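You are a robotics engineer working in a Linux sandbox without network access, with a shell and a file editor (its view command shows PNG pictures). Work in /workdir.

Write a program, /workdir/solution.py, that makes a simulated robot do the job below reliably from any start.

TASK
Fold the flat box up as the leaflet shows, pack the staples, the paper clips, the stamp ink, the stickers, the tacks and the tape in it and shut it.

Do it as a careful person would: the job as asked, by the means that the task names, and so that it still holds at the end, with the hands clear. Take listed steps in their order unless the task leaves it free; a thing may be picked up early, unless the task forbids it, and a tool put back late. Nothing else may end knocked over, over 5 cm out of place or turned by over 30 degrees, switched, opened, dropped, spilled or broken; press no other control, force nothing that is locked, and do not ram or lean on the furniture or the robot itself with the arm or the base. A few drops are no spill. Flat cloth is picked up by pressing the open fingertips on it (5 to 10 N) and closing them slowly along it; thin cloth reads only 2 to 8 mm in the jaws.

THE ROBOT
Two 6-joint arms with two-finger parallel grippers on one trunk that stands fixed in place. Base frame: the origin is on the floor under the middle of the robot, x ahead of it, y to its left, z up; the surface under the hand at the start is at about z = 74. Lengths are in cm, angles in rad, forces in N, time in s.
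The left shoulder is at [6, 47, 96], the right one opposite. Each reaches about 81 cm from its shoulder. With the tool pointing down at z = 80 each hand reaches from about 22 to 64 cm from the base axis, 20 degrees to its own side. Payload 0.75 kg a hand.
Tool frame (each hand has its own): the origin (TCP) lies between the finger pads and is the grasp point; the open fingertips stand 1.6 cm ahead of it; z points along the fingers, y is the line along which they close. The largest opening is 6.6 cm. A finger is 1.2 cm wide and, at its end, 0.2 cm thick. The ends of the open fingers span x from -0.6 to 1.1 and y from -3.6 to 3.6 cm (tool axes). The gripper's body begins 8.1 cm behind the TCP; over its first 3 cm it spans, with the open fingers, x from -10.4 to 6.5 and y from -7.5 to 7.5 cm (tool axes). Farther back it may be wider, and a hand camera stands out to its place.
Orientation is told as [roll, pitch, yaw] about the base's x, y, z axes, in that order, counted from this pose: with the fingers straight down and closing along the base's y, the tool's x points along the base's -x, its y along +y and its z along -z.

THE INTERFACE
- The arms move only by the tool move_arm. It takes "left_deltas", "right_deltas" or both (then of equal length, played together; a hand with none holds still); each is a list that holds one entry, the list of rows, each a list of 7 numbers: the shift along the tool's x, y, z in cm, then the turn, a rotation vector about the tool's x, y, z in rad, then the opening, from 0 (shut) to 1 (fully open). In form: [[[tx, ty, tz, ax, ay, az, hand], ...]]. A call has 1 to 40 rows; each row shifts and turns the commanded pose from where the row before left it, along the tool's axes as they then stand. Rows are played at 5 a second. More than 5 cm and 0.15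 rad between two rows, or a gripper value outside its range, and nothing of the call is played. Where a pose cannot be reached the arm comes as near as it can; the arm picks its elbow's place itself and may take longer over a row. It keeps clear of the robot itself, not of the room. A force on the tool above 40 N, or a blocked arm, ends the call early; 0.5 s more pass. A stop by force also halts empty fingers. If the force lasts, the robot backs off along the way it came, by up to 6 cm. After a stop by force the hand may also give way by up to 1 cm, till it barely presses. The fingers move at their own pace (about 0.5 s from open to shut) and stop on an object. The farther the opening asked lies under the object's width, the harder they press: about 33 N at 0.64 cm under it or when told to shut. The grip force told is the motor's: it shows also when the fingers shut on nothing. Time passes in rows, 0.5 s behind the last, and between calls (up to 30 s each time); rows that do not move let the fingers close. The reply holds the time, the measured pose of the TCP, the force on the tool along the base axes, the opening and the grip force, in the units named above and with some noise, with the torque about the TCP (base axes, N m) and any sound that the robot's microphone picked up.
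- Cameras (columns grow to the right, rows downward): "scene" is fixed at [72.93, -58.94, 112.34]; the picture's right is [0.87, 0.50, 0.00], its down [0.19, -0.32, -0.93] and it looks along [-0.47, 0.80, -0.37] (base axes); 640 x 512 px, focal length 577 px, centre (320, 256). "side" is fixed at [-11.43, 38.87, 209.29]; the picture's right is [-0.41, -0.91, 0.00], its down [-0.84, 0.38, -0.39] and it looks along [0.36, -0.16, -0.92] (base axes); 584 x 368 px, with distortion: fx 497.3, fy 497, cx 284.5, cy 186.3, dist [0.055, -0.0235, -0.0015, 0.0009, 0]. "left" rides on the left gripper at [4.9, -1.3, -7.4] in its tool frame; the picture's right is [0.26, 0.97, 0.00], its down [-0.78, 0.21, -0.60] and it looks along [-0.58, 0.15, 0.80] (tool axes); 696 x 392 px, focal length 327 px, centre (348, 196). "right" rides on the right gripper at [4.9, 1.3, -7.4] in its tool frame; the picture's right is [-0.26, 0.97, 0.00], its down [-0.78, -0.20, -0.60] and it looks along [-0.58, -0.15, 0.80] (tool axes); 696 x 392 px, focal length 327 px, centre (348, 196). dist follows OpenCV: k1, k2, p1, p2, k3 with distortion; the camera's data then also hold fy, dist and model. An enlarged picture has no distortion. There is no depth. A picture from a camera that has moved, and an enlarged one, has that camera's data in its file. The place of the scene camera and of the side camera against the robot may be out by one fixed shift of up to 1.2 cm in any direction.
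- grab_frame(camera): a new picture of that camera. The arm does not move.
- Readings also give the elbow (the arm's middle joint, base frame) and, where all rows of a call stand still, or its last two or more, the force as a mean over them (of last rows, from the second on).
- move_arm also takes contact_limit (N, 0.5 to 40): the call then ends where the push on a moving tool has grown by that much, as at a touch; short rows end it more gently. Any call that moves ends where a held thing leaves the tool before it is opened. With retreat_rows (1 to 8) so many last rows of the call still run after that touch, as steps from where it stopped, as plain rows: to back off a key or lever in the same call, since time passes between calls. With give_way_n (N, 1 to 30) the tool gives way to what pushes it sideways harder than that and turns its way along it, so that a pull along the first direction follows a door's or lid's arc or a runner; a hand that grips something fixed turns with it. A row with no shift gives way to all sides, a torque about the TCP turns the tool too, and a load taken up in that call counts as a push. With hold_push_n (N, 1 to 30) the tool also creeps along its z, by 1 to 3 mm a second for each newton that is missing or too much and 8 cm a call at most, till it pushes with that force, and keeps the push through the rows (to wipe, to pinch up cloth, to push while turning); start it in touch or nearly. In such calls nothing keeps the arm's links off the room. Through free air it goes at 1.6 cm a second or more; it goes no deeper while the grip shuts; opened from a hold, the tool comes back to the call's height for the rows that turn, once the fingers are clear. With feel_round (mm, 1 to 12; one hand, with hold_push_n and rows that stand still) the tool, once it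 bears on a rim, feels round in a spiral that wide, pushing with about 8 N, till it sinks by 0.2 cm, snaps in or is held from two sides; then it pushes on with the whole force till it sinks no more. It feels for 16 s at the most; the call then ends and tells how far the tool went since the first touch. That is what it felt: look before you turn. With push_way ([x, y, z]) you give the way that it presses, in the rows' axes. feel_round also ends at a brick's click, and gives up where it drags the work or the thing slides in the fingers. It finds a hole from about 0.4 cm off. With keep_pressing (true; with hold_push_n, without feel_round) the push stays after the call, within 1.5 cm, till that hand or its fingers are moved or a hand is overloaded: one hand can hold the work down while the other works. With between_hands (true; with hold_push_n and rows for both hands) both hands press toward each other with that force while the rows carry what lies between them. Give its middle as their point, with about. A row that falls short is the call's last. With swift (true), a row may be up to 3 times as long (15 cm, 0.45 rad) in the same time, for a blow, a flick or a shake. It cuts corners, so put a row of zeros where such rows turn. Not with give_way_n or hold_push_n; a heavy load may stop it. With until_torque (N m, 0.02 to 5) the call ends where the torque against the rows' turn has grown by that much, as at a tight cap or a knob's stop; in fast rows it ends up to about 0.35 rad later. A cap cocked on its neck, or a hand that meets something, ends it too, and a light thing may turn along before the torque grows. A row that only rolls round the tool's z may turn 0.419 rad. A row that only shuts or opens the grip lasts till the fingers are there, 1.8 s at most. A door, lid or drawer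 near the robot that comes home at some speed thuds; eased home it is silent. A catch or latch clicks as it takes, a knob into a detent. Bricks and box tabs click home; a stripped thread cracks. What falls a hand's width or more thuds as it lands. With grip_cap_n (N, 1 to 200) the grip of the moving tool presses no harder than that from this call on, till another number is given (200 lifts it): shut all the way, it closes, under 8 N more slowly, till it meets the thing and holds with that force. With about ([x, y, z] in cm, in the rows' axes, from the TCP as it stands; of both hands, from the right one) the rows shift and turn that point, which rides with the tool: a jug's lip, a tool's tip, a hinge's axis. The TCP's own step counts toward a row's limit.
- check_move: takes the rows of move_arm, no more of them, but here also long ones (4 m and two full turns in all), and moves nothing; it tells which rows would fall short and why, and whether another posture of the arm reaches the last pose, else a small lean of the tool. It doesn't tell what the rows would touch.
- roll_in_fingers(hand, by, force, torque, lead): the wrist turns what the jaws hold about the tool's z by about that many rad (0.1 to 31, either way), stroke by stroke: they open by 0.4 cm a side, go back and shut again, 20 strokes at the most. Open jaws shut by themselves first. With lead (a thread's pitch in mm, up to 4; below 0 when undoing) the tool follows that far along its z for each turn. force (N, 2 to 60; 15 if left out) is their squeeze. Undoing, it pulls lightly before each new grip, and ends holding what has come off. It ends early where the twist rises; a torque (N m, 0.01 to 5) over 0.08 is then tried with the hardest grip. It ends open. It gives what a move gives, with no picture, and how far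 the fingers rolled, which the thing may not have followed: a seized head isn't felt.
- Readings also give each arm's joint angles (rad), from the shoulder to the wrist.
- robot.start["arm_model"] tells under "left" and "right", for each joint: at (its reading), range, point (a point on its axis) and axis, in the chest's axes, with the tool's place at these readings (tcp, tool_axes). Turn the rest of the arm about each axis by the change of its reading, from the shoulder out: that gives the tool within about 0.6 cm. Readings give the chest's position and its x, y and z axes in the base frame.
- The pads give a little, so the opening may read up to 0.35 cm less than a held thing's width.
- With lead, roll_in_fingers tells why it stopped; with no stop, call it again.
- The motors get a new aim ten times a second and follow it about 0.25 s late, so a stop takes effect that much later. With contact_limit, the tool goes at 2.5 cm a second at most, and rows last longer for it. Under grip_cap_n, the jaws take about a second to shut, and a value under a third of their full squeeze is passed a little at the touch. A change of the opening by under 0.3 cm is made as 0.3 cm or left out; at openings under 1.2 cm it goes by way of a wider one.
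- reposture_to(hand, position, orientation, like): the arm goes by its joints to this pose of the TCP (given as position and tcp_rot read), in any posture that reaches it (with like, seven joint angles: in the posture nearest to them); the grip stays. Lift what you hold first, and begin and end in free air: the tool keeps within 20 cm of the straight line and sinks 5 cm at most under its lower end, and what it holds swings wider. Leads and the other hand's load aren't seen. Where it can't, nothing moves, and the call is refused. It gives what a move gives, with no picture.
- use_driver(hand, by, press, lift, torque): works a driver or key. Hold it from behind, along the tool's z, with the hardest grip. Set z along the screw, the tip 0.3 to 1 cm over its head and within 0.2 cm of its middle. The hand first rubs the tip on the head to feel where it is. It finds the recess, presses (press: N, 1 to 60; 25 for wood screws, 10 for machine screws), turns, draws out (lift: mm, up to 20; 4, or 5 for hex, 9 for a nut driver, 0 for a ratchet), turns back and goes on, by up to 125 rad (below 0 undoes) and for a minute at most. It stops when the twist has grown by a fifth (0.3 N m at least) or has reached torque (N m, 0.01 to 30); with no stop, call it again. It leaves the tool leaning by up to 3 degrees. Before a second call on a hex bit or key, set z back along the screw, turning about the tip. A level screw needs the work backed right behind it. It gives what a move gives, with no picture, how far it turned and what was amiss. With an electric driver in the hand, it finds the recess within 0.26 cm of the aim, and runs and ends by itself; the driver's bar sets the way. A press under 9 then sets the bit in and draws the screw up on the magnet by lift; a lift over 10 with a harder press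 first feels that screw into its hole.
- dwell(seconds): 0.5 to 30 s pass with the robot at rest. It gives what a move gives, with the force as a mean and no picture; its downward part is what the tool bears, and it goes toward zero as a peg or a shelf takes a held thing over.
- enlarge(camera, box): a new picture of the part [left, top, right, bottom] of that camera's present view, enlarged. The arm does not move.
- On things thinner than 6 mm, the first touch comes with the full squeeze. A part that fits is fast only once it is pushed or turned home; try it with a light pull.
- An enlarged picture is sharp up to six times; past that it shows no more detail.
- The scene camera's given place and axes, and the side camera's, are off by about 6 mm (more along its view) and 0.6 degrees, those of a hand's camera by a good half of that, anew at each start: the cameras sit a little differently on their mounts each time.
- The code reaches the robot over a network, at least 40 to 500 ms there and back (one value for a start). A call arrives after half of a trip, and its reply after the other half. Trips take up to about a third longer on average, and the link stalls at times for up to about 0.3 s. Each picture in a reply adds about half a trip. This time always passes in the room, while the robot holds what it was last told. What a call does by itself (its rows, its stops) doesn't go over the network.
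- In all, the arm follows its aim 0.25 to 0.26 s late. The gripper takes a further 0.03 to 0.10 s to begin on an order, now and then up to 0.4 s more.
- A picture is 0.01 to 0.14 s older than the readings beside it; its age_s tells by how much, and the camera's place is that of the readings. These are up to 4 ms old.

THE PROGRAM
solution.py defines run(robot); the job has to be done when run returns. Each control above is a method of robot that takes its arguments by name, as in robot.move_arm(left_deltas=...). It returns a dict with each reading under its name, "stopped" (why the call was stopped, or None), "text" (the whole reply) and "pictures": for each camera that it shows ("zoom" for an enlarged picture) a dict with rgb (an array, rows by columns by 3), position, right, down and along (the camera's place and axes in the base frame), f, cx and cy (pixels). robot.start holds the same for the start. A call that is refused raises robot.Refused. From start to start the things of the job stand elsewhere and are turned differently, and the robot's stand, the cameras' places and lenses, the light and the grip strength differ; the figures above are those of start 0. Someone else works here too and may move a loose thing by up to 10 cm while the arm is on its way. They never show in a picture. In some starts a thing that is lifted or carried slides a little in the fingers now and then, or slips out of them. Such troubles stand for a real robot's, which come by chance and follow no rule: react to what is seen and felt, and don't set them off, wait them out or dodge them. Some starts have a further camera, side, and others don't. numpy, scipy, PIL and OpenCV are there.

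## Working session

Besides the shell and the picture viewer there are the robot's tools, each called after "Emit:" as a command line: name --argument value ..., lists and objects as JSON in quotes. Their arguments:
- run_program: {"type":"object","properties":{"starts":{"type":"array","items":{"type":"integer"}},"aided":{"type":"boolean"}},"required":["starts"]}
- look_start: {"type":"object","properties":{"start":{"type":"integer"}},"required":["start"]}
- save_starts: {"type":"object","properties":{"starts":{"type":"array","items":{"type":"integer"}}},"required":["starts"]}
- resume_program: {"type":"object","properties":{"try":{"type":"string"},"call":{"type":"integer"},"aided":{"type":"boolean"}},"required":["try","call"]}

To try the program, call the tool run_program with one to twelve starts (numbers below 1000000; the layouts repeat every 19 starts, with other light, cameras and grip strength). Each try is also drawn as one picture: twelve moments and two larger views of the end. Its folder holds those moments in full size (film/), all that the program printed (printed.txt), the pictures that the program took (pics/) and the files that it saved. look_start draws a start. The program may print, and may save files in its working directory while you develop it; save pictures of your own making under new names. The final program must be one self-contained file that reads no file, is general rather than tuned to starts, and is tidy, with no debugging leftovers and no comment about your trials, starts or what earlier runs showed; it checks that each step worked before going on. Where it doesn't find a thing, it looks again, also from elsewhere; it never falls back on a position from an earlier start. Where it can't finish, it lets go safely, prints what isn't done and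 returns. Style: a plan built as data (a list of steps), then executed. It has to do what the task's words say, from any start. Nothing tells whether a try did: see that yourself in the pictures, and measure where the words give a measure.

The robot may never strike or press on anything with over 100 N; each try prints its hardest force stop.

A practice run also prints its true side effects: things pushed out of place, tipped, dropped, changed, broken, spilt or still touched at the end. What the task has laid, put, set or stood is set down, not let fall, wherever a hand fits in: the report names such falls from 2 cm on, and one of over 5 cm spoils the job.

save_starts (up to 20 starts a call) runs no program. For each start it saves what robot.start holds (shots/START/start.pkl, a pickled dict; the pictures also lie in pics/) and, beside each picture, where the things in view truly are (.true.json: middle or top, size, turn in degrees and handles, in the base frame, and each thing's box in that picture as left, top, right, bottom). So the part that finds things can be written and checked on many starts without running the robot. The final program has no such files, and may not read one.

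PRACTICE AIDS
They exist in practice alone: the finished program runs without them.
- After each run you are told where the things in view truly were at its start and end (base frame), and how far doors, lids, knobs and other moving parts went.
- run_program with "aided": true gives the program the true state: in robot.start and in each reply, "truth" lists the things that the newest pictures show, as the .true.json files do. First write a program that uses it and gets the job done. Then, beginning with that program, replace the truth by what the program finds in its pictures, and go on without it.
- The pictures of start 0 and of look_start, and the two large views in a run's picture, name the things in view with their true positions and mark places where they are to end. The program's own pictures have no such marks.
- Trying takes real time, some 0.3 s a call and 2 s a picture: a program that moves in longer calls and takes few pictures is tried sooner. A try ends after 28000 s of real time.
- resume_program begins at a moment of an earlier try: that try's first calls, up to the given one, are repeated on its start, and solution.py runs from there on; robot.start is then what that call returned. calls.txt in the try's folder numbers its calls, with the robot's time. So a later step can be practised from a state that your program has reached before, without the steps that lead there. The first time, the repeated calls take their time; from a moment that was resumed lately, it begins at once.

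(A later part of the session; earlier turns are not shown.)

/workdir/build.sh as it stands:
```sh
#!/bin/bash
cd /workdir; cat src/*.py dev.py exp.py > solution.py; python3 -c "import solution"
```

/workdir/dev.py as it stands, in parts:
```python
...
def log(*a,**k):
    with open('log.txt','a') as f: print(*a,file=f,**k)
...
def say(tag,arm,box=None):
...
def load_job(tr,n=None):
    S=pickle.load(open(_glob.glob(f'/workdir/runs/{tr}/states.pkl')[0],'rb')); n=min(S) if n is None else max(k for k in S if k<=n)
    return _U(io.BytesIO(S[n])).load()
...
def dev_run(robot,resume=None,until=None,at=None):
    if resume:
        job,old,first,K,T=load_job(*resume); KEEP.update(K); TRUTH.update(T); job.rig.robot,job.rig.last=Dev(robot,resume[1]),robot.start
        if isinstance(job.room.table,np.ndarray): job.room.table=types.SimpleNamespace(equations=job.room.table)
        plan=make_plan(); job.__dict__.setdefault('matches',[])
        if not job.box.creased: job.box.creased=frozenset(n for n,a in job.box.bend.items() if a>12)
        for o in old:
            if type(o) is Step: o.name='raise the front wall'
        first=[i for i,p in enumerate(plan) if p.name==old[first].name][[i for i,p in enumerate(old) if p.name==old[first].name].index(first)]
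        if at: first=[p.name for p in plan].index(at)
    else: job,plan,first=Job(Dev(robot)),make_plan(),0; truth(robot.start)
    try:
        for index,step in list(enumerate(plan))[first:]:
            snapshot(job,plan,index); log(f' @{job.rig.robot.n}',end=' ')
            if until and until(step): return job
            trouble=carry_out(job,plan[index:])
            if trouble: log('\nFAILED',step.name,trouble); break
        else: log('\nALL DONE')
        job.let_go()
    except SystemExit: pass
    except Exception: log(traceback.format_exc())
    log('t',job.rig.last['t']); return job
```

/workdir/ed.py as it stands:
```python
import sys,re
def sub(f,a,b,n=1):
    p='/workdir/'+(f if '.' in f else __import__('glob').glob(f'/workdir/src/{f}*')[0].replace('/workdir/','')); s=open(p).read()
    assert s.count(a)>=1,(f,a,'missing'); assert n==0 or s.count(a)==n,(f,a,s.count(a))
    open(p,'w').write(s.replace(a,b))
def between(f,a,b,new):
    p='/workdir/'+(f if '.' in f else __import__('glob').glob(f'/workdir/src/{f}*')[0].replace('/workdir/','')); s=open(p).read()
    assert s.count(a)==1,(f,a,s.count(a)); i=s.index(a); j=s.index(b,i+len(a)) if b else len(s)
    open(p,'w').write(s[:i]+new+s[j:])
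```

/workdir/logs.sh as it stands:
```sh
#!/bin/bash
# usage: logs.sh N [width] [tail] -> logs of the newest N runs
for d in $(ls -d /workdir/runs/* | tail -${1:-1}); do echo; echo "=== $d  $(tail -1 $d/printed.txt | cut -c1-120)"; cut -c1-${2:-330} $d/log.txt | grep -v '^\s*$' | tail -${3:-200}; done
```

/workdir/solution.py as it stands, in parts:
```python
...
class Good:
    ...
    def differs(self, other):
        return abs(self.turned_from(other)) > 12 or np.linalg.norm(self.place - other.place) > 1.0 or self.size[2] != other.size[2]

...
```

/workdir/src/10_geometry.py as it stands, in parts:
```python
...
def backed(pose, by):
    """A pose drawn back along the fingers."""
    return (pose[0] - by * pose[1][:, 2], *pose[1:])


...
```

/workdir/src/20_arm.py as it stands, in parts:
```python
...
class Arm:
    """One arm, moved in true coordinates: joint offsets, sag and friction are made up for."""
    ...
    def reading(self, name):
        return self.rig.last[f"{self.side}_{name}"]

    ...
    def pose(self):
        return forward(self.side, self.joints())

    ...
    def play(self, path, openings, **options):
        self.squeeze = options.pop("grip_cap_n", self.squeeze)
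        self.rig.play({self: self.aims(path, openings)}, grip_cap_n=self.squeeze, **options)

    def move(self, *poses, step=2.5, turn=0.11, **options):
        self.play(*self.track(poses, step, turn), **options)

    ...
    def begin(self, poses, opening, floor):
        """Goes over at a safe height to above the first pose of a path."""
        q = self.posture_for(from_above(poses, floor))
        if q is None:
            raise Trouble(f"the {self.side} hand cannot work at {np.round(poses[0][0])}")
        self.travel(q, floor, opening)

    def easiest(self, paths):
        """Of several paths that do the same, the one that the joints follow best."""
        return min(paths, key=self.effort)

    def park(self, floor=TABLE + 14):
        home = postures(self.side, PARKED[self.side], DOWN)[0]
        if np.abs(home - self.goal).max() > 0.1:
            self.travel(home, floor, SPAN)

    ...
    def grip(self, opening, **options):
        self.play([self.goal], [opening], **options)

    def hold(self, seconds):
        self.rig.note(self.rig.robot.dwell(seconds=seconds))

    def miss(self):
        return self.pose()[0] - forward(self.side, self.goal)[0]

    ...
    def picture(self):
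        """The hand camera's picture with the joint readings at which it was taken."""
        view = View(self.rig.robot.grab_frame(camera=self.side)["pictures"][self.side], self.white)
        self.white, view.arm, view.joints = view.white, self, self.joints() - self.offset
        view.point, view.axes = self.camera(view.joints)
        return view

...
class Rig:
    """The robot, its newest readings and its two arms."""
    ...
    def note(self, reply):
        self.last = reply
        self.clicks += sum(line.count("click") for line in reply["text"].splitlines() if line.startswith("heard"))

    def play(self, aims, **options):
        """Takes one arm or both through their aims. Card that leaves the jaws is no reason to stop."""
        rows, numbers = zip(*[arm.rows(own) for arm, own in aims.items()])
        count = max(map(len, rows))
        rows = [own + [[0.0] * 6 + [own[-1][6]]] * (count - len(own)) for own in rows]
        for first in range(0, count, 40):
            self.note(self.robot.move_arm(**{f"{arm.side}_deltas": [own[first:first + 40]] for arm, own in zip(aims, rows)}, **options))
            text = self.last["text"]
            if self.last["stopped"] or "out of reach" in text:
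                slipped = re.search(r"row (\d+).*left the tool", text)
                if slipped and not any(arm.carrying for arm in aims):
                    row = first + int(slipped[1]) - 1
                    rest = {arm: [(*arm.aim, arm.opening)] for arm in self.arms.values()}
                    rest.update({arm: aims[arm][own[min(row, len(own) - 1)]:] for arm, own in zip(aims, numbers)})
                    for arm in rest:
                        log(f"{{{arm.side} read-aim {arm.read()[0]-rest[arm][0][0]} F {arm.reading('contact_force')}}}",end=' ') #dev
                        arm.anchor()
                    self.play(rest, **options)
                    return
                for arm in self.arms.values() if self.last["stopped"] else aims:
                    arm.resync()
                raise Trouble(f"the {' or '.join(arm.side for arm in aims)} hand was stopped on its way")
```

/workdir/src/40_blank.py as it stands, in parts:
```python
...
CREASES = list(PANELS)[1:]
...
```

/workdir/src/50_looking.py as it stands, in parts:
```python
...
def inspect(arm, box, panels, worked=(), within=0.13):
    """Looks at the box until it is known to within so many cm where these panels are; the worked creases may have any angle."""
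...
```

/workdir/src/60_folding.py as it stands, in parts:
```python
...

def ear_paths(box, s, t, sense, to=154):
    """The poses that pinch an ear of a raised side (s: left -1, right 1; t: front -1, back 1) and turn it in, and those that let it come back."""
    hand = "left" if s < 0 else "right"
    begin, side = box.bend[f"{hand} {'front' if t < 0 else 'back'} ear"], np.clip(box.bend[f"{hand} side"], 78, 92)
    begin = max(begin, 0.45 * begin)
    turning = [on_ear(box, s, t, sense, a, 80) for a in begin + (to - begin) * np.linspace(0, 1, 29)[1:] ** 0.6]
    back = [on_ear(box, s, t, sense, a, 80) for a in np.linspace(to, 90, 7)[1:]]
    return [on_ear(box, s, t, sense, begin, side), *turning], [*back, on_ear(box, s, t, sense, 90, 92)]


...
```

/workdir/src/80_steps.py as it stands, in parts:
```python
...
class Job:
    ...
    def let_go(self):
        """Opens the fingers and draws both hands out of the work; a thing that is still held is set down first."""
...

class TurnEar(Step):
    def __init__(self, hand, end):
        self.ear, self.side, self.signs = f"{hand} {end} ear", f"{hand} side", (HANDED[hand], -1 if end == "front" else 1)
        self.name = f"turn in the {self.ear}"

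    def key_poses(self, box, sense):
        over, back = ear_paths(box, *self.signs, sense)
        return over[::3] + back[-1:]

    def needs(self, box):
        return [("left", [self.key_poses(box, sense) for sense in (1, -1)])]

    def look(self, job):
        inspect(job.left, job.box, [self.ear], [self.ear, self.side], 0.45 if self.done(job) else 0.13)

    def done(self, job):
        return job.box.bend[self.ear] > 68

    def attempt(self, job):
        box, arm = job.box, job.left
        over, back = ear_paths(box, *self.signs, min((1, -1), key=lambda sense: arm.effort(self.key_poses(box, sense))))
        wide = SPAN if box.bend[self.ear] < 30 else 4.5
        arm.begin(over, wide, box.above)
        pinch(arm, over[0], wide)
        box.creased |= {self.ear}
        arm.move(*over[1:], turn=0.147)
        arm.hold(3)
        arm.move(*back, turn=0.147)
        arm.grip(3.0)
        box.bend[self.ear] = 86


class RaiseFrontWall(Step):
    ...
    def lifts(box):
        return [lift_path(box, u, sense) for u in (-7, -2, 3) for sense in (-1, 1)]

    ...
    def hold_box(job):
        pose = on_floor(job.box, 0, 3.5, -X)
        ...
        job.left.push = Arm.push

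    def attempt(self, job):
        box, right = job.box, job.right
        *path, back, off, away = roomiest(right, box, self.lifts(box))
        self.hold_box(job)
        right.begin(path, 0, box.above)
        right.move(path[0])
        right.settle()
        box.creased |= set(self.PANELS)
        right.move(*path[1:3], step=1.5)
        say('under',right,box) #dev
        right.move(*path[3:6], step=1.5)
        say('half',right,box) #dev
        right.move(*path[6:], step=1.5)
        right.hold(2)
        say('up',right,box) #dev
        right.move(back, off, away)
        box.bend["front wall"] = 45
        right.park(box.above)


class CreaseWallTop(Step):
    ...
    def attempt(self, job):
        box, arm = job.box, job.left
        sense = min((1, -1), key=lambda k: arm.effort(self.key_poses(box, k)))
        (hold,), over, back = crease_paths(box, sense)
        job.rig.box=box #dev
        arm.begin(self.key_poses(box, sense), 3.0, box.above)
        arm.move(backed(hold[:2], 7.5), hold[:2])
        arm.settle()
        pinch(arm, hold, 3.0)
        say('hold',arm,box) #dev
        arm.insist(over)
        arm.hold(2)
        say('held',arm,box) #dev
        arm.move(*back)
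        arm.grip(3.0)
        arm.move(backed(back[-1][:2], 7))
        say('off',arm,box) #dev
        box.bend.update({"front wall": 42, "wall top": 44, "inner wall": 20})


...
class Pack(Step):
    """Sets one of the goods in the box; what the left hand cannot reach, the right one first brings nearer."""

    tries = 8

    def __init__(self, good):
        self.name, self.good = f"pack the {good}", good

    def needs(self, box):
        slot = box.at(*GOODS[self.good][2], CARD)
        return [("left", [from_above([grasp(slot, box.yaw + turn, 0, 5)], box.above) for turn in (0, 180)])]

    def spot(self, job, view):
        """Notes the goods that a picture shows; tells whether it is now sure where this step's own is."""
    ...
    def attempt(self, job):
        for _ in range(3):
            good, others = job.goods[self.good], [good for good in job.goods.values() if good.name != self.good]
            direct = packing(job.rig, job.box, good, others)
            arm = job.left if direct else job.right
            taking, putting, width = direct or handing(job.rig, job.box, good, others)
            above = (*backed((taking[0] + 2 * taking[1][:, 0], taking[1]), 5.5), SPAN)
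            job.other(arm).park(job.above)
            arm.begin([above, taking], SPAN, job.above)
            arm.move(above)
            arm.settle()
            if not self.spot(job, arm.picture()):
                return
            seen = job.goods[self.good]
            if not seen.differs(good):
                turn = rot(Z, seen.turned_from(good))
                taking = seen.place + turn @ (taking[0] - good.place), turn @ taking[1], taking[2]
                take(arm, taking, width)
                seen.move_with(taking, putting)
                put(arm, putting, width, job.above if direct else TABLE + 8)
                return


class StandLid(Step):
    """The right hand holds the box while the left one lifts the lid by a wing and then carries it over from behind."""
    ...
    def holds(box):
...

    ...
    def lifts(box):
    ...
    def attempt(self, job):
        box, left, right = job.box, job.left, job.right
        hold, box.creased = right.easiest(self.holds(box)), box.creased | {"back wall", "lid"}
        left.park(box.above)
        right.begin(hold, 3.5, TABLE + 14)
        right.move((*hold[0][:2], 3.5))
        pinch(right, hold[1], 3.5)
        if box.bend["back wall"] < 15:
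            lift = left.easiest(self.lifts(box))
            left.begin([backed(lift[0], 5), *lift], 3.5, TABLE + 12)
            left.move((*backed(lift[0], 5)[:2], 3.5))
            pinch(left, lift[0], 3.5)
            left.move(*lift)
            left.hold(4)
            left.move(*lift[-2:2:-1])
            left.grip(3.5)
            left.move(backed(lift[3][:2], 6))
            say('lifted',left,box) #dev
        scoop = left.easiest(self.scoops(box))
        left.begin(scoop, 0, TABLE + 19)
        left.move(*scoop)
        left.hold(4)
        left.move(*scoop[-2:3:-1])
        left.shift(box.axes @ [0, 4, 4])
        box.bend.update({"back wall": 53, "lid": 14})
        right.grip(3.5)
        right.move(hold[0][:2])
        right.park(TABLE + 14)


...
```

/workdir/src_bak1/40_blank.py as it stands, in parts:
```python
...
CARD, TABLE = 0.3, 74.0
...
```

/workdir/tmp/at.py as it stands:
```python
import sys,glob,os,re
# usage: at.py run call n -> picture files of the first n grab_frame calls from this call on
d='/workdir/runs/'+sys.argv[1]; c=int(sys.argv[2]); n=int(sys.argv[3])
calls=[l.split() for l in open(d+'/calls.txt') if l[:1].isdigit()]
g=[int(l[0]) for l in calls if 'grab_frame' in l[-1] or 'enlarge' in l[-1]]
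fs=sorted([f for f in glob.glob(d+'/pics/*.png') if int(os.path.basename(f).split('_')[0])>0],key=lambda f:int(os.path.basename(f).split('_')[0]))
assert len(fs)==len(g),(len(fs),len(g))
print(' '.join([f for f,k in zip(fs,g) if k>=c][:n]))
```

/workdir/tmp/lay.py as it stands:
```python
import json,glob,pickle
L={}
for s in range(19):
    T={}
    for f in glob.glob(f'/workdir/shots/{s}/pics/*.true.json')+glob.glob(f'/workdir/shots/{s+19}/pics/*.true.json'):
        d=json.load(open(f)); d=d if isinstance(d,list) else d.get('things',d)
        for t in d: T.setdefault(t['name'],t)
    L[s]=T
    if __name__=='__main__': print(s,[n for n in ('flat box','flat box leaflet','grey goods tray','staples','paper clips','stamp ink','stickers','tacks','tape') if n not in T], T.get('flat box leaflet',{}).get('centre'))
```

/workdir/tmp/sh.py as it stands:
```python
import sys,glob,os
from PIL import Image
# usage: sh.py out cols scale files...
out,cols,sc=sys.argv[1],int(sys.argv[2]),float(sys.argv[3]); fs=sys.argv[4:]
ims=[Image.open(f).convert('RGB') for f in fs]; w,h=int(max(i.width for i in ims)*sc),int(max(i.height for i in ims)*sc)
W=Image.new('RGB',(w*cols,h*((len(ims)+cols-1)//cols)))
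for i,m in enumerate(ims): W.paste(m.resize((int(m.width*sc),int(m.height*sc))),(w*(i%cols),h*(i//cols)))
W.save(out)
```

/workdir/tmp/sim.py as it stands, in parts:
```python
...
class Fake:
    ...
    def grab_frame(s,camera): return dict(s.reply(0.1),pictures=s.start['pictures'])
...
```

```bash
cd /workdir; cat src/50_looking.py | sed -n '/^def inspect/,$p'; sed -n '/^def /,$p' src/45_matching.py | sed -n '/^def \(match\|refine\|fit_box\|fit_state\|search\)/,/^def calib/p' | head -75; python3 tmp/sh.py tmp/m.png 2 0.8 $(python3 tmp/at.py 119_start37 678 1;  python3 tmp/at.py 119_start26 392 3); python3 tmp/at.py 119_start26 392 5
```

```text
def inspect(arm, box, panels, worked=(), within=0.13):
    """Looks at the box until it is known to within so many cm where these panels are; the worked creases may have any angle."""
    loose = [name for name in CREASES if name.endswith("ear") and PANELS[name][0] in worked]
    spread = np.array([3, 3, 6] + [40 if name in worked else 12 if name in loose else 5 if abs(box.bend[name]) > 8 else 1 for name in CREASES], float)
    watched = np.isin(OWNER, [list(PANELS).index(name) for name in panels])
    views, state = list(box.views), box.state
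    known = refine_state(box, views, state, spread)[1]
    for turn in range(6):
        guess = box.in_state(state)
        edges, slopes = guess.edges(), guess.slopes()
        moment = np.einsum("nki,nli->kl", slopes[watched], slopes[watched]) / watched.sum()

        def doubt(known):
            return np.trace(np.linalg.solve(known, moment)) ** 0.5

        def cost(q):
            camera = arm.camera(q - arm.offset)
            kept, points, _, normals = skyline(arm.lens, edges, camera)
            slope = edge_slopes(arm.lens, points, normals, slopes[kept], camera)[arm.unhidden(q, points)]
            away = np.abs(q - arm.goal).max()
            return np.log(doubt(known + slope.T @ slope * EDGE_WEIGHT)) + 0.25 * away + 5 * (len(views) + turn > 0 and away < 0.3)

        if turn == 0 and not worked and doubt(known) < within + 0.05:
            return
        target, height = edges[0][watched].mean(0), max(guess.above, box.above)
        nearest = max(22 if turn < 2 else 31, height - target[2] + 10)
        places = stations(arm, [target, (target + guess.at(0, 6, 2)) / 2], nearest + np.array([0, 7, 14]), height)
        if not places:
            break
        views.append(look_from(arm, min(sorted(places, key=lambda q: np.abs(q - arm.goal).max())[:200], key=cost), height))
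        found, known, fit = refine_state(box, views, rough_state(box, views, spread, False), spread)
        wide=bool(fit<0.86) #dev
        if fit < 0.86:
            other = refine_state(box, views, rough_state(box, views, spread, True), spread)
            found, known, fit = other if other[2] > fit + 0.03 else (found, known, fit)
        surprise = np.max(np.abs(found - box.state) / np.r_[2.5, 2.5, 5, [15] * len(CREASES)])
        log(f'[{fit:.2f} {doubt(known):.2f}]' if fit<0.88 or turn>2 else '.',end='')
        if fit < 0.8:
            views, known = views[-1:] if len(views) > 1 else views, np.diag(spread ** -2)
        elif fit > 0.89 - 0.015 * turn and doubt(known) < within + 0.035 * turn and (len(views) > 1 or surprise < 1):
            box.take_state(found)
            box.views = views[-3:]
            return
        else:
            state = found
    box.views = ()
    raise Trouble("the box is not seen clearly")


def refine_state(box, views, state, spread):
    """Draws the box's edges onto the card's; tells the state, how well it is known, and which share of the edges fit."""
    start = state
    for reach in (9, 6, 4, 3, 3):
        guess = box.in_state(state)
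        edges, slopes = guess.edges(), guess.slopes()
        known, pull, agreed, denied = np.diag(spread ** -2.0), (start - state) / spread ** 2, 0, 0
        for view in views:
            kept, points, pixels, normals = skyline(view, edges)
            if len(kept):
                found, out = card_ends(view, pixels, normals, reach)
                slope, weight = edge_slopes(view, points, normals, slopes[kept]), found * EDGE_WEIGHT / (1 + (out * 2.5 / reach) ** 2)
                known, pull = known + slope.T * weight @ slope, pull + slope.T @ (weight * out)
                inner, outer = view.sample(view.card, pixels + np.array([-4, 4])[:, None, None] * normals)
                agreed, denied = agreed + found.sum(), denied + np.sum(~found & ((inner < -0.5) | (outer > 0.5)))
        state = state + np.linalg.solve(known, pull)
    return np.clip(state, *box.bounds()), known, agreed / (agreed + denied + 5)


EDGE_WEIGHT = 0.05


/workdir/runs/119_start26/pics/443_left.png /workdir/runs/119_start26/pics/446_left.png /workdir/runs/119_start26/pics/448_left.png
```

View /workdir/tmp/m.png

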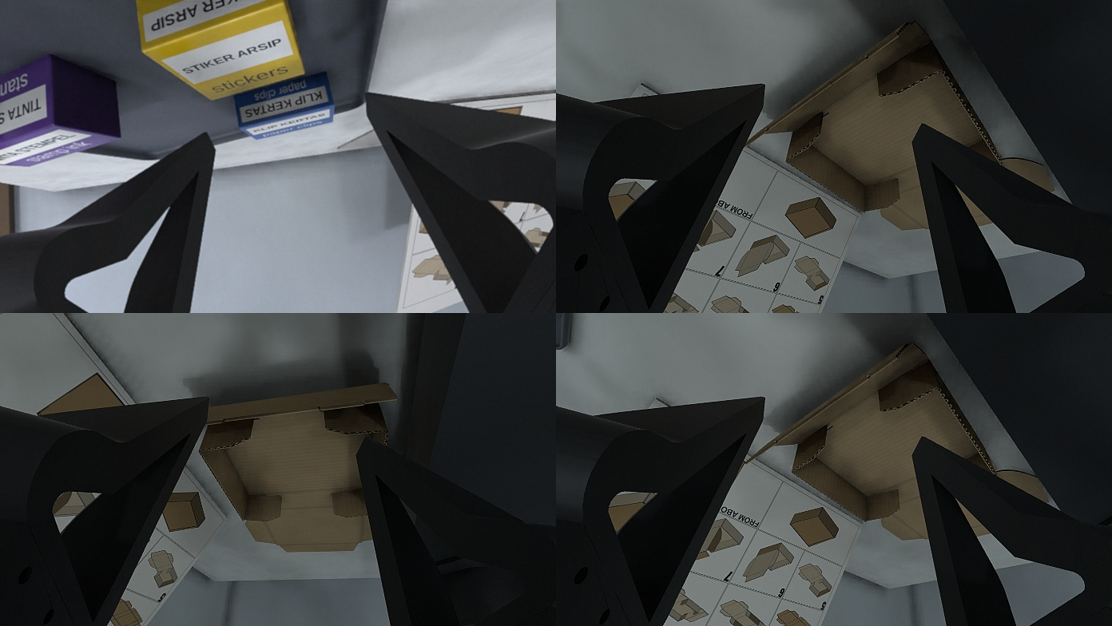

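```bash
cd /workdir; grep -n 'creased' src/*.py | cut -c1-190; sed -n '/def bounds/,/^$/p' src/40_blank.py; sed -n '/^def rough_state/,/^def inspect/p' src/50_looking.py; cat > exp.py <<'E'
def pinch(arm, pose, opening):
    arm.move((*pose[:2], opening)); b=arm.rig.box
    say(f'at {arm.side} miss {arm.miss()}',arm,b)
    arm.grip(0, grip_cap_n=200); log('o',arm.reading('opening'),arm.reading('grip_force'),end=' '); arm.hold(1); log('o',arm.reading('opening'),end=' ')
    say('pinched',arm,b)
    if arm.side=='left': arm.picture()
_move=Arm.move
def vmove(self,*poses,**k):
    if self.side=='left' and len(poses)>3:
        for i in range(0,len(poses),2):
            _move(self,*poses[i:i+2],**k); self.rig.note(dict(self.rig.last,truth=self.rig.robot.grab_frame(camera='scene')['truth'])); say('  m',self,self.rig.box)
    else: _move(self,*poses,**k)
def run(robot):
    job=load_job(*RES)[0]; Rig.box=job.box; Arm.move=vmove
    dev_run(robot,resume=RES,at='stand the back wall up with the lid',until=lambda s:isinstance(s,ShutLid))
StandLid.tries=1
RES=('119_start21',941)
E
./build.sh
```

```text
src/40_blank.py:53:    creased = frozenset()  # The creases that have been worked on.
src/40_blank.py:74:        ears = [name.endswith("ear") and PANELS[name][0] in self.creased for name in CREASES]
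src/40_blank.py:75:        most = [(92 if name in ("front wall", "back wall") else 125) if name in self.creased else 8 * ear for name, ear in zip(CREASES, ears)]
src/80_steps.py:179:        hinge, box.creased = flap.hinge.copy(), box.creased | {self.flap}
src/80_steps.py:213:        box.creased |= {self.ear}
src/80_steps.py:254:        box.creased |= set(self.PANELS)
src/80_steps.py:477:        hold, box.creased = right.easiest(self.holds(box)), box.creased | {"back wall", "lid"}
    def bounds(self):
        """The least and the greatest state: an ear can be turned outwards by raising its side, other creases stay flat till worked."""
        ears = [name.endswith("ear") and PANELS[name][0] in self.creased for name in CREASES]
        most = [(92 if name in ("front wall", "back wall") else 125) if name in self.creased else 8 * ear for name, ear in zip(CREASES, ears)]
        return np.r_[[-np.inf] * 3, -60 * np.array(ears)], np.r_[[np.inf] * 3, most]
```

Emit:
resume_program --try "119_start21" --call 941 --aided true

```text
start 21: the program ran to its end; ended at 1668 s after 62 calls; force stops 0; side effects: none; picture: runs/120_start21/film.png
truly, at the start (base frame, cm): flat box middle [42.9, 16.9, 74.1], turned -11.0 degrees; staples middle [49.1, -31.4, 75.3], turned 63.0 degrees; flat box inside top [43.0, 17.1, 74.3], turned -11.0 degrees; paper clips middle [53.4, -23.8, 75.4], turned 56.0 degrees; stamp ink middle [42.3, -27.5, 75.7], turned 62.0 degrees; stickers middle [46.7, -19.9, 75.3], turned 58.0 degrees; tacks middle [35.5, -23.7, 75.4], turned 65.0 degrees; tape middle [39.9, -16.0, 75.3], turned 57.0 degrees; flat box front wall middle [40.9, 5.8, 74.1], turned to -0.0 degrees (shut 90.0, open 0.0); flat box wall top middle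 [40.3, 2.8, 74.1], turned to -0.0 degrees (shut 90.0, open 0.0); flat box left front ear middle [28.3, 8.2, 74.1], turned to -0.0 degrees (shut 90.0, open 0.0); flat box inner wall middle [39.8, 0.0, 74.1], turned to -0.0 degrees (shut 90.0, open 0.0); grey goods tray middle [44.5, -23.7, 74.6], turned 60.0 degrees; flat box left side middle [30.3, 19.3, 74.1], turned to 0.0 degrees (shut 90.0, open 0.0); flat box right front ear middle [53.5, 3.5, 74.1], turned to -0.0 degrees (shut 90.0, open 0.0); flat box right side middle [55.5, 14.6, 74.1], turned to 0.0 degrees (shut 90.0, open 0.0)
truly, at the end (base frame, cm): flat box middle [37.7, 14.8, 74.1], turned 2.0 degrees; staples middle [43.5, 12.1, 75.2], turned -177.0 degrees; flat box inside top [37.7, 15.0, 74.3], turned 2.0 degrees; paper clips middle [32.5, 12.2, 75.3], turned -178.0 degrees; stamp ink middle [37.6, 18.1, 75.6], turned -178.0 degrees; stickers middle [42.8, 17.2, 75.2], turned -178.0 degrees; tacks middle [32.0, 17.4, 75.3], turned 2.0 degrees; tape middle [37.4, 12.6, 75.2], turned 95.0 degrees; flat box lid flap middle [36.7, 41.5, 86.6], turned to 65.0 degrees (shut 90.0, open 0.0); flat box left lid wing middle [27.5, 34.0, 81.5], turned to 97.4 degrees (shut 90.0, open 0.0); flat box lid middle [36.9, 35.3, 79.6], turned to 28.6 degrees (shut 90.0, open 0.0); flat box right lid wing middle [46.4, 34.7, 81.5], turned to 95.5 degrees (shut 90.0, open 0.0); flat box left back ear middle [30.1, 23.1, 76.8], turned to 84.0 degrees (shut 90.0, open 0.0); grey goods tray middle [44.5, -23.7, 74.6], turned 60.0 degrees; flat box back wall middle [37.3, 26.1, 74.5], turned to 7.3 degrees (shut 90.0, open 0.0); flat box right back ear middle [44.7, 23.9, 76.9], turned to 80.4 degrees (shut 90.0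, open 0.0)
truly, parts that move: flat box front wall turns from 90 (shut) to 0 (open) degrees: -0 at the start, -0.2 to 90.5 on the way, 89.6 at the end; flat box wall top turns from 90 (shut) to 0 (open) degrees: -0 at the start, -0 to 97.4 on the way, 80 at the end; flat box left front ear turns from 90 (shut) to 0 (open) degrees: -0 at the start, -68 to 150.6 on the way, 89.6 at the end; flat box inner wall turns from 90 (shut) to 0 (open) degrees: -0 at the start, -0 to 109.7 on the way, 99.1 at the end; flat box left side turns from 90 (shut) to 0 (open) degrees: 0 at the start, 0 to 157.2 on the way, 89.7 at the end; flat box right front ear turns from 90 (shut) to 0 (open) degrees: -0 at the start, -67.4 to 150.3 on the way, 89.8 at the end; flat box right side turns from 90 (shut) to 0 (open) degrees: 0 at the start, 0 to 157.6 on the way, 88.7 at the end; flat box left back ear turns from 90 (shut) to 0 (open) degrees: 0 at the start, -67.9 to 147 on the way, 84 at the end
```

```bash
cd /workdir; ./logs.sh 1 200; d=$(ls -d runs/* | tail -1); python3 tmp/sh.py tmp/m.png 3 0.6 $(ls $d/pics/*scene.png | sed -n '2p;4p;6p;7p;8p;9p')
```

```text
=== /workdir/runs/120_start21  
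 @941 ..
#945 stand back wall/0 37.5,15.0,2 err=0.4,-0.2,-0.2 BW=0(0) LID=0(-0) 
   at right miss [-0.02  0.42  0.54] -2.6,4.3 F=-4,4 o=3.5 db=-0.4,0.2,0 LS=89 LFE=90 WT=80 IW=99 FW=90 LBE=82 RFE=90 o 0.19 33.5 o 0.19 
   pinched -2.4,4.3 F=-2,5 o=0.2 db=-0.4,0.2,0  
   at left miss [ 0.09 -0.17  0.2 ] 24.8,2.7 F=-1,0 o=3.5 db=-0.4,0.2,0 RW=97 FLAP=65 o 0.19 32.9 o 0.19 
   pinched 24.7,2.7 F=0,1 o=0.2   
     m 24.2,5.2 F=-0,-3 o=0.2 db=-0.4,0.2,0  
     m 22.0,10.0 F=2,-3 o=0.2 db=-0.4,0.3,2 LID=12 
     m 18.3,13.9 F=4,-3 o=0.2 db=-0.1,0.1,5 RW=92 LID=29 
     m 13.3,16.1 F=8,-2 o=0.2 db=0.2,-0.4,7 LID=47 RBE=79 
     m 17.7,14.1 F=1,-2 o=0.2 db=-0.4,0.3,3 LID=23 LBE=87 
     m 21.6,10.4 F=-1,-1 o=0.2 db=-0.5,0.4,2 RW=96 LID=18 
   lifted 20.4,16.2 F=0,-1 o=3.5 db=-0.6,0.4,1 LBE=84 
     m 29.1,1.3 F=1,1 o=0.0 db=-0.6,0.4,0  
     m 26.1,9.6 F=1,-1 o=0.0 db=-0.6,0.4,0 LID=22 
     m 15.7,18.2 F=2,-1 o=0.0 db=-0.6,0.3,0 LID=58 
     m 4.7,18.6 F=2,1 o=0.0 db=-0.6,0.3,0 LID=81 
     m 1.2,17.1 F=2,-1 o=0.0 db=-0.6,0.3,0 RS=89 
     m 9.4,19.4 F=-2,0 o=0.0 db=-0.6,0.3,0 LID=29 
     m 21.4,14.7 F=1,1 o=0.0 db=-0.6,0.3,0  ...
#1002 stand back wall/1 37.1,14.8,2 err=0.3,-0.0,-0.8 BW=3(7) LID=33(29) 
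FAILED stand the back wall up with the lid it did not come about
t 1667.5
```

View /workdir/tmp/m.png

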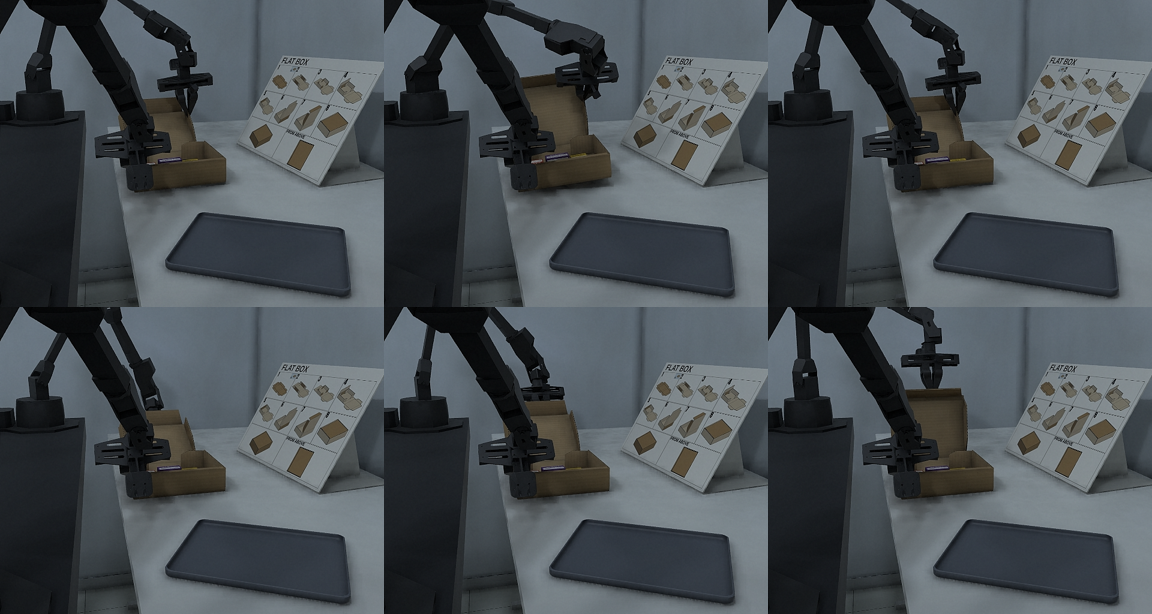

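```bash
cd /workdir; for d in runs/116_start{0,9,14} runs/119_*; do echo "$(basename $d | cut -c5-) $(grep -o 'ear/[0-9] [^@]*' $d/log.txt | grep -o '^ear/[1-9] [0-9.,-]* \(err=[^ ]* \)\?.*' | grep -o '[LR][FB]E=[0-9]*([0-9]*)' | awk -F= '!s[$1]++' | tr '\n' ' ') | $(grep -A2 'stand back wall/0' $d/log.txt | grep -o 'db=[^ ]*' | tail -1) $(grep 'stand back wall/1' $d/log.txt | grep -o 'BW=.*LID=[^ ]*')"; done; sed -n 1,50p src/40_blank.py | grep -n 'ear\|CARD =' | head; sed -n '/^def rough_state/,/^$/p' src/*.py
```

```text
start0 LFE=82(87) LBE=81(85) RBE=79(83) RFE=84(88)  |  BW=37(42) LID=21(14)
start9 LFE=80(85) LBE=81(87) RBE=80(85) RFE=82(85)  |  BW=39(42) LID=18(16)
start14 LFE=80(87) LBE=78(84) RBE=79(82) RFE=84(85)  |  BW=38(41) LID=19(15)
start1  |  
start10 LFE=79(85) LBE=83(85) RBE=82(86) RFE=81(85)  | db=0.1,0.4,0 BW=38(42) LID=19(15)
start12 LFE=78(83) LBE=82(85) RBE=79(83) RFE=80(84)  | db=-0.3,0.6,0 BW=38(42) LID=20(16)
start21 LFE=80(86) LBE=78(83) RBE=72(77) RFE=81(86)  | db=-0.6,0.3,1 BW=0(5) LID=32(27)
start22 LFE=83(86) LBE=77(85) RBE=82(85) RFE=82(86)  |  BW=36(42) LID=21(15)
start26 LFE=78(86) LBE=75(79) RBE=75(79) RFE=79(88)  |  
start32 LFE=81(87) LBE=74(83) RBE=79(82) RFE=81(85)  |  BW=2(0) LID=0(-0)
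start37 LFE=81(84) LBE=75(83) RBE=79(84) RFE=76(86)  |  
start4 LFE=82(86) LBE=82(85) RBE=80(85) RFE=83(87)  |  BW=35(42) LID=23(14)
start5 LFE=80(87) LBE=80(84) RBE=78(81) RFE=80(87)  |  BW=39(41) LID=17(14)
start6 LFE=81(84) LBE=82(86) RBE=85(82) RFE=83(87)  |  BW=39(41) LID=18(14)
start8 LFE=75(80) LBE=80(86) RBE=82(86) RFE=85(87)  | db=-0.0,0.6,0 BW=36(41) LID=21(14)
5:CARD = 0.3
29:        PANELS[f"{hand} {end} ear"] = (f"{hand} side", (0, t * 8.25), (t, 0), [(s * x, t * y) for x, y in EAR][::s * t])
def rough_state(box, views, spread, wide):
    """The state in which the box covers the most card and the least table, near its last one or, if wide, farther off."""
    halves, before = [cv2.resize(view.card, view.size // 2, interpolation=cv2.INTER_AREA) for view in views], box.state
    least, most = box.bounds()
    free = np.flatnonzero(((spread > 6) | wide) & (most > least))
    free = free[free > 2]
```

```bash
cd /workdir; cat > e_.py <<'E'
from ed import *
sub('40',"""    creased = frozenset()  # The creases that have been worked on.""","""    creased = {}  # For each crease that has been worked on, the greatest angle at which it may now rest.""")
sub('40',"""        most = [(92 if name in ("front wall", "back wall") else 125) if name in self.creased else 8 * ear for name, ear in zip(CREASES, ears)]
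""","""        most = [self.creased.get(name, 8 * ear) for name, ear in zip(CREASES, ears)]
""")
sub('40',"""    def bounds(self):""","""    def loosen(self, greatest):
        self.creased = {**self.creased, **greatest}

    def bounds(self):""")
sub('80',"""        hinge, box.creased = flap.hinge.copy(), box.creased | {self.flap}
""","""        hinge = flap.hinge.copy()
        box.loosen({self.flap: 0.8 * self.to + 5})
""")
sub('80',"""        box.creased |= {self.ear}
""","""        box.loosen({self.ear: 115})
""")
sub('80',"""        box.creased |= set(self.PANELS)
""","""        box.loosen({"front wall": 65, "wall top": 12})
""")
sub('80',"""        pinch(arm, hold, 3.0)
""","""        pinch(arm, hold, 3.0)
        box.loosen({"wall top": 80})
""")
sub('80',"""        self.hold_box(job)
        right.begin(roll,""","""        box.loosen(dict(zip(self.PANELS, (92, 95, 110))))
        self.hold_box(job)
        right.begin(roll,""")
between('80',"""        hold, box.creased = right.easiest(self.holds(box))""","""            left.move(*lift)
""","""        hold, lift = right.easiest(self.holds(box)), left.easiest(self.lifts(box)) if box.bend["back wall"] < 15 else None
        box.loosen({"back wall": 70, "lid": 60})
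        left.park(box.above)
        right.begin(hold, 3.5, TABLE + 14)
        right.move(*[(*pose[:2], 3.5) for pose in hold])
        if lift:
            left.begin([backed(lift[0], 5), *lift], 3.5, TABLE + 12)
            left.move((*backed(lift[0], 5)[:2], 3.5))
            pinch(left, lift[0], 3.5)
        pinch(right, hold[1], 3.5)
        if lift:
""")
# ears
sub('60',"def ear_paths(box, s, t, sense, to=154):","def ear_paths(box, s, t, sense, to=158):")
sub('80',"""        inspect(job.left, job.box, [self.ear], [self.ear, self.side], 0.45 if self.done(job) else 0.13)

    def done(self, job):
        return job.box.bend[self.ear] > 68
""","""        inspect(job.left, job.box, [self.ear], [self.ear, self.side], 0.35 if self.done(job) else 0.13)

    def done(self, job):
        return job.box.bend[self.ear] > 78 - 4 * max(self.tried - 1, 0)
""")
sub('80',"""class TurnEar(Step):
""","""class TurnEar(Step):
    \"\"\"An ear has to be nearly square to its side: one that overhangs the next wall jams it.\"\"\"

""")
sub('80',"""        arm.hold(3)
        arm.move(*back, turn=0.147)""","""        arm.hold(4)
        arm.move(*back, turn=0.147)""")
# repeated stops
sub('20',"def play(self, aims, **options):\n        \"\"\"Takes","def play(self, aims, slips=0, **options):\n        \"\"\"Takes")
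sub('20',"if slipped and not any(arm.carrying for arm in aims):","if slipped and slips < 3 and not any(arm.carrying for arm in aims):")
sub('20',"self.play(rest, **options)","self.play(rest, slips + 1, **options)")
# hidden goods
sub('80',"""            if not self.spot(job, arm.picture()):
                return
            seen = job.goods[self.good]
""","""            if not self.spot(job, arm.picture()):
                if not self.hidden or good.differs(self.hidden):
                    self.hidden = good
                    return
                job.goods[self.good] = good
            seen = job.goods[self.good]
""")
sub('80',"""    tries = 8

    def __init__(self, good):""","""    tries = 10
    hidden = None  # The thing as it stood when the hand, about to take it, could not make it out; if it is still there, it is taken.

    def __init__(self, good):""")
sub('90',"""            job.let_go()
            if step.tried""","""            job.let_go()
            if job.box:
                job.box.views = ()
            if step.tried""")
E
python3 e_.py; sed -i 's/        if not job.box.creased: job.box.creased=.*/        if not isinstance(job.box.creased,dict): job.box.creased={n:92 if n in ("front wall","back wall") else 125 for n in job.box.creased}/' dev.py; sed -n '/^class ShutLid/,$p' src/80_steps.py; grep -n 'def in_state' -A6 src/40_blank.py
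```

```text
class ShutLid(Step):
    """The left hand brings the lid down while the right one tucks its flap in behind the front wall."""

    name = "shut the lid"
    OVER = ((40, 12), (45, 20), (55, 35), (70, 42), (85, 50), (90, 58), (90, 64))
    DOWN = ((70, (-7.0, 8.0)), (74, (-7.0, 6.9)), (78, (-7.4, 6.5)))  # The lid's angle, and where the flap is then held.

    def overs(self, box):
        paths = [[astride_lid(box, *state, sense) for state in self.OVER] for sense in (1, -1)]
        return [[(path[0][0] + box.axes @ [0, 9, 0], *path[0][1:]), *path, (path[-1][0] - 1.5 * box.axes[:, 1], *path[-1][1:])] for path in paths]

    @staticmethod
    def tucks(box):
        return [[from_front(box, place, sense) for place in ((-11, 5), (-9.1, 3.5), (-12.5, 10), (-6.9, 6.4))] for sense in (1, -1)]

    def needs(self, box):
        return [("left", [path[::2] for path in self.overs(box)]), ("right", self.tucks(box))]

    def look(self, job):
        inspect(job.left, job.box, ["front wall", "back wall"], ["back wall", "lid", "lid flap"] * self.touched, 0.13 + 0.15 * self.touched)

    def done(self, job):
        return job.box.bend["back wall"] > 78 and job.box.bend["back wall"] + job.box.bend["lid"] > 174

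    def attempt(self, job):
        box, left, right = job.box, job.left, job.right
        tucks, overs = self.tucks(box), self.overs(box)
        tuck, over = right.easiest(tucks), left.easiest(overs)
        front, back = 1 if tuck is tucks[0] else -1, 1 if over is overs[0] else -1
        job.rig.box=box #dev
        left.park(box.above)
        right.begin(tuck, 0, TABLE + 10)
        right.move(tuck[0])
        right.settle()
        right.move(tuck[1])
        left.begin(over, SPAN, box.above)
        left.move(over[0])
        left.settle()
        box.bend.update({"back wall": 50, "lid": 48})
        left.move(*over[1:])
        say('over',left,box) #dev
        right.move(from_front(box, (-13, 5.5), front))
        box.origin += box.axes[:, 1] * ((left.pose()[0] - over[-2][0]) @ box.axes[:, 1])
        left.insist([astride_lid(box, 90, 66, back)] * 2)
        right.move(*[from_front(box, place, front) for place in ((-13, 10.5), on_flap(66, 35))])
        right.settle()
        say('ready',right,box) #dev
        right.move(*[from_front(box, on_flap(66, bend), front) for bend in (60, 75, 90)], step=0.5)
        right.insist([from_front(box, on_flap(66, bend), front) for bend in (100, 108)], step=0.5)
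        for lid, place in self.DOWN:
            left.insist([astride_lid(box, 90, lid, back)], step=0.3)
            right.insist([from_front(box, place, front)], step=0.5)
        left.insist([astride_lid(box, 90, 82, back)] * 2, step=0.3)
        right.move(from_front(box, (-12, 9), front))
        left.insist([astride_lid(box, 90, lid, back) for lid in (88, 93, 95, 95)], step=0.3)
        left.hold(3)
        say('home',left,box) #dev
        left.move(astride_lid(box, 90, 70, back), *over[-3::-1])
        right.park(TABLE + 12)
        left.hold(3)
        say('off',left,box) #dev
66:    def in_state(self, state):
67-        return Box(*state[:2], self.origin[2], state[2], state[3:])
68-
69-    def take_state(self, state):
70-        self.origin[:2], self.yaw, self.bend = state[:2], state[2], dict(zip(CREASES, state[3:]))
71-
72-    def loosen(self, greatest):
```

```bash
cd /workdir && cat exp.py && wc -l src/*.py dev.py && grep -n "loosen\|creased" src/*.py dev.py tmp/sim.py
```

```text
def pinch(arm, pose, opening):
    arm.move((*pose[:2], opening)); b=arm.rig.box
    say(f'at {arm.side} miss {arm.miss()}',arm,b)
    arm.grip(0, grip_cap_n=200); log('o',arm.reading('opening'),arm.reading('grip_force'),end=' '); arm.hold(1); log('o',arm.reading('opening'),end=' ')
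    say('pinched',arm,b)
    if arm.side=='left': arm.picture()
_move=Arm.move
def vmove(self,*poses,**k):
    if self.side=='left' and len(poses)>3:
        for i in range(0,len(poses),2):
            _move(self,*poses[i:i+2],**k); self.rig.note(dict(self.rig.last,truth=self.rig.robot.grab_frame(camera='scene')['truth'])); say('  m',self,self.rig.box)
    else: _move(self,*poses,**k)
def run(robot):
    job=load_job(*RES)[0]; Rig.box=job.box; Arm.move=vmove
    dev_run(robot,resume=RES,at='stand the back wall up with the lid',until=lambda s:isinstance(s,ShutLid))
StandLid.tries=1
RES=('119_start21',941)
   189 src/10_geometry.py
    46 src/15_room.py
   300 src/20_arm.py
    81 src/30_view.py
   111 src/40_blank.py
   143 src/45_matching.py
   169 src/50_looking.py
   295 src/60_folding.py
   218 src/70_goods.py
   163 src/75_placing.py
   575 src/80_steps.py
    72 src/90_run.py
   112 dev.py
  2474 total
src/40_blank.py:53:    creased = {}  # For each crease that has been worked on, the greatest angle at which it may now rest.
src/40_blank.py:72:    def loosen(self, greatest):
src/40_blank.py:73:        self.creased = {**self.creased, **greatest}
src/40_blank.py:77:        ears = [name.endswith("ear") and PANELS[name][0] in self.creased for name in CREASES]
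src/40_blank.py:78:        most = [self.creased.get(name, 8 * ear) for name, ear in zip(CREASES, ears)]
src/80_steps.py:180:        box.loosen({self.flap: 0.8 * self.to + 5})
src/80_steps.py:216:        box.loosen({self.ear: 115})
src/80_steps.py:257:        box.loosen({"front wall": 65, "wall top": 12})
src/80_steps.py:299:        box.loosen({"wall top": 80})
src/80_steps.py:326:        box.loosen(dict(zip(self.PANELS, (92, 95, 110))))
src/80_steps.py:487:        box.loosen({"back wall": 70, "lid": 60})
dev.py:96:        if not isinstance(job.box.creased,dict): job.box.creased={n:92 if n in ("front wall","back wall") else 125 for n in job.box.creased}
```

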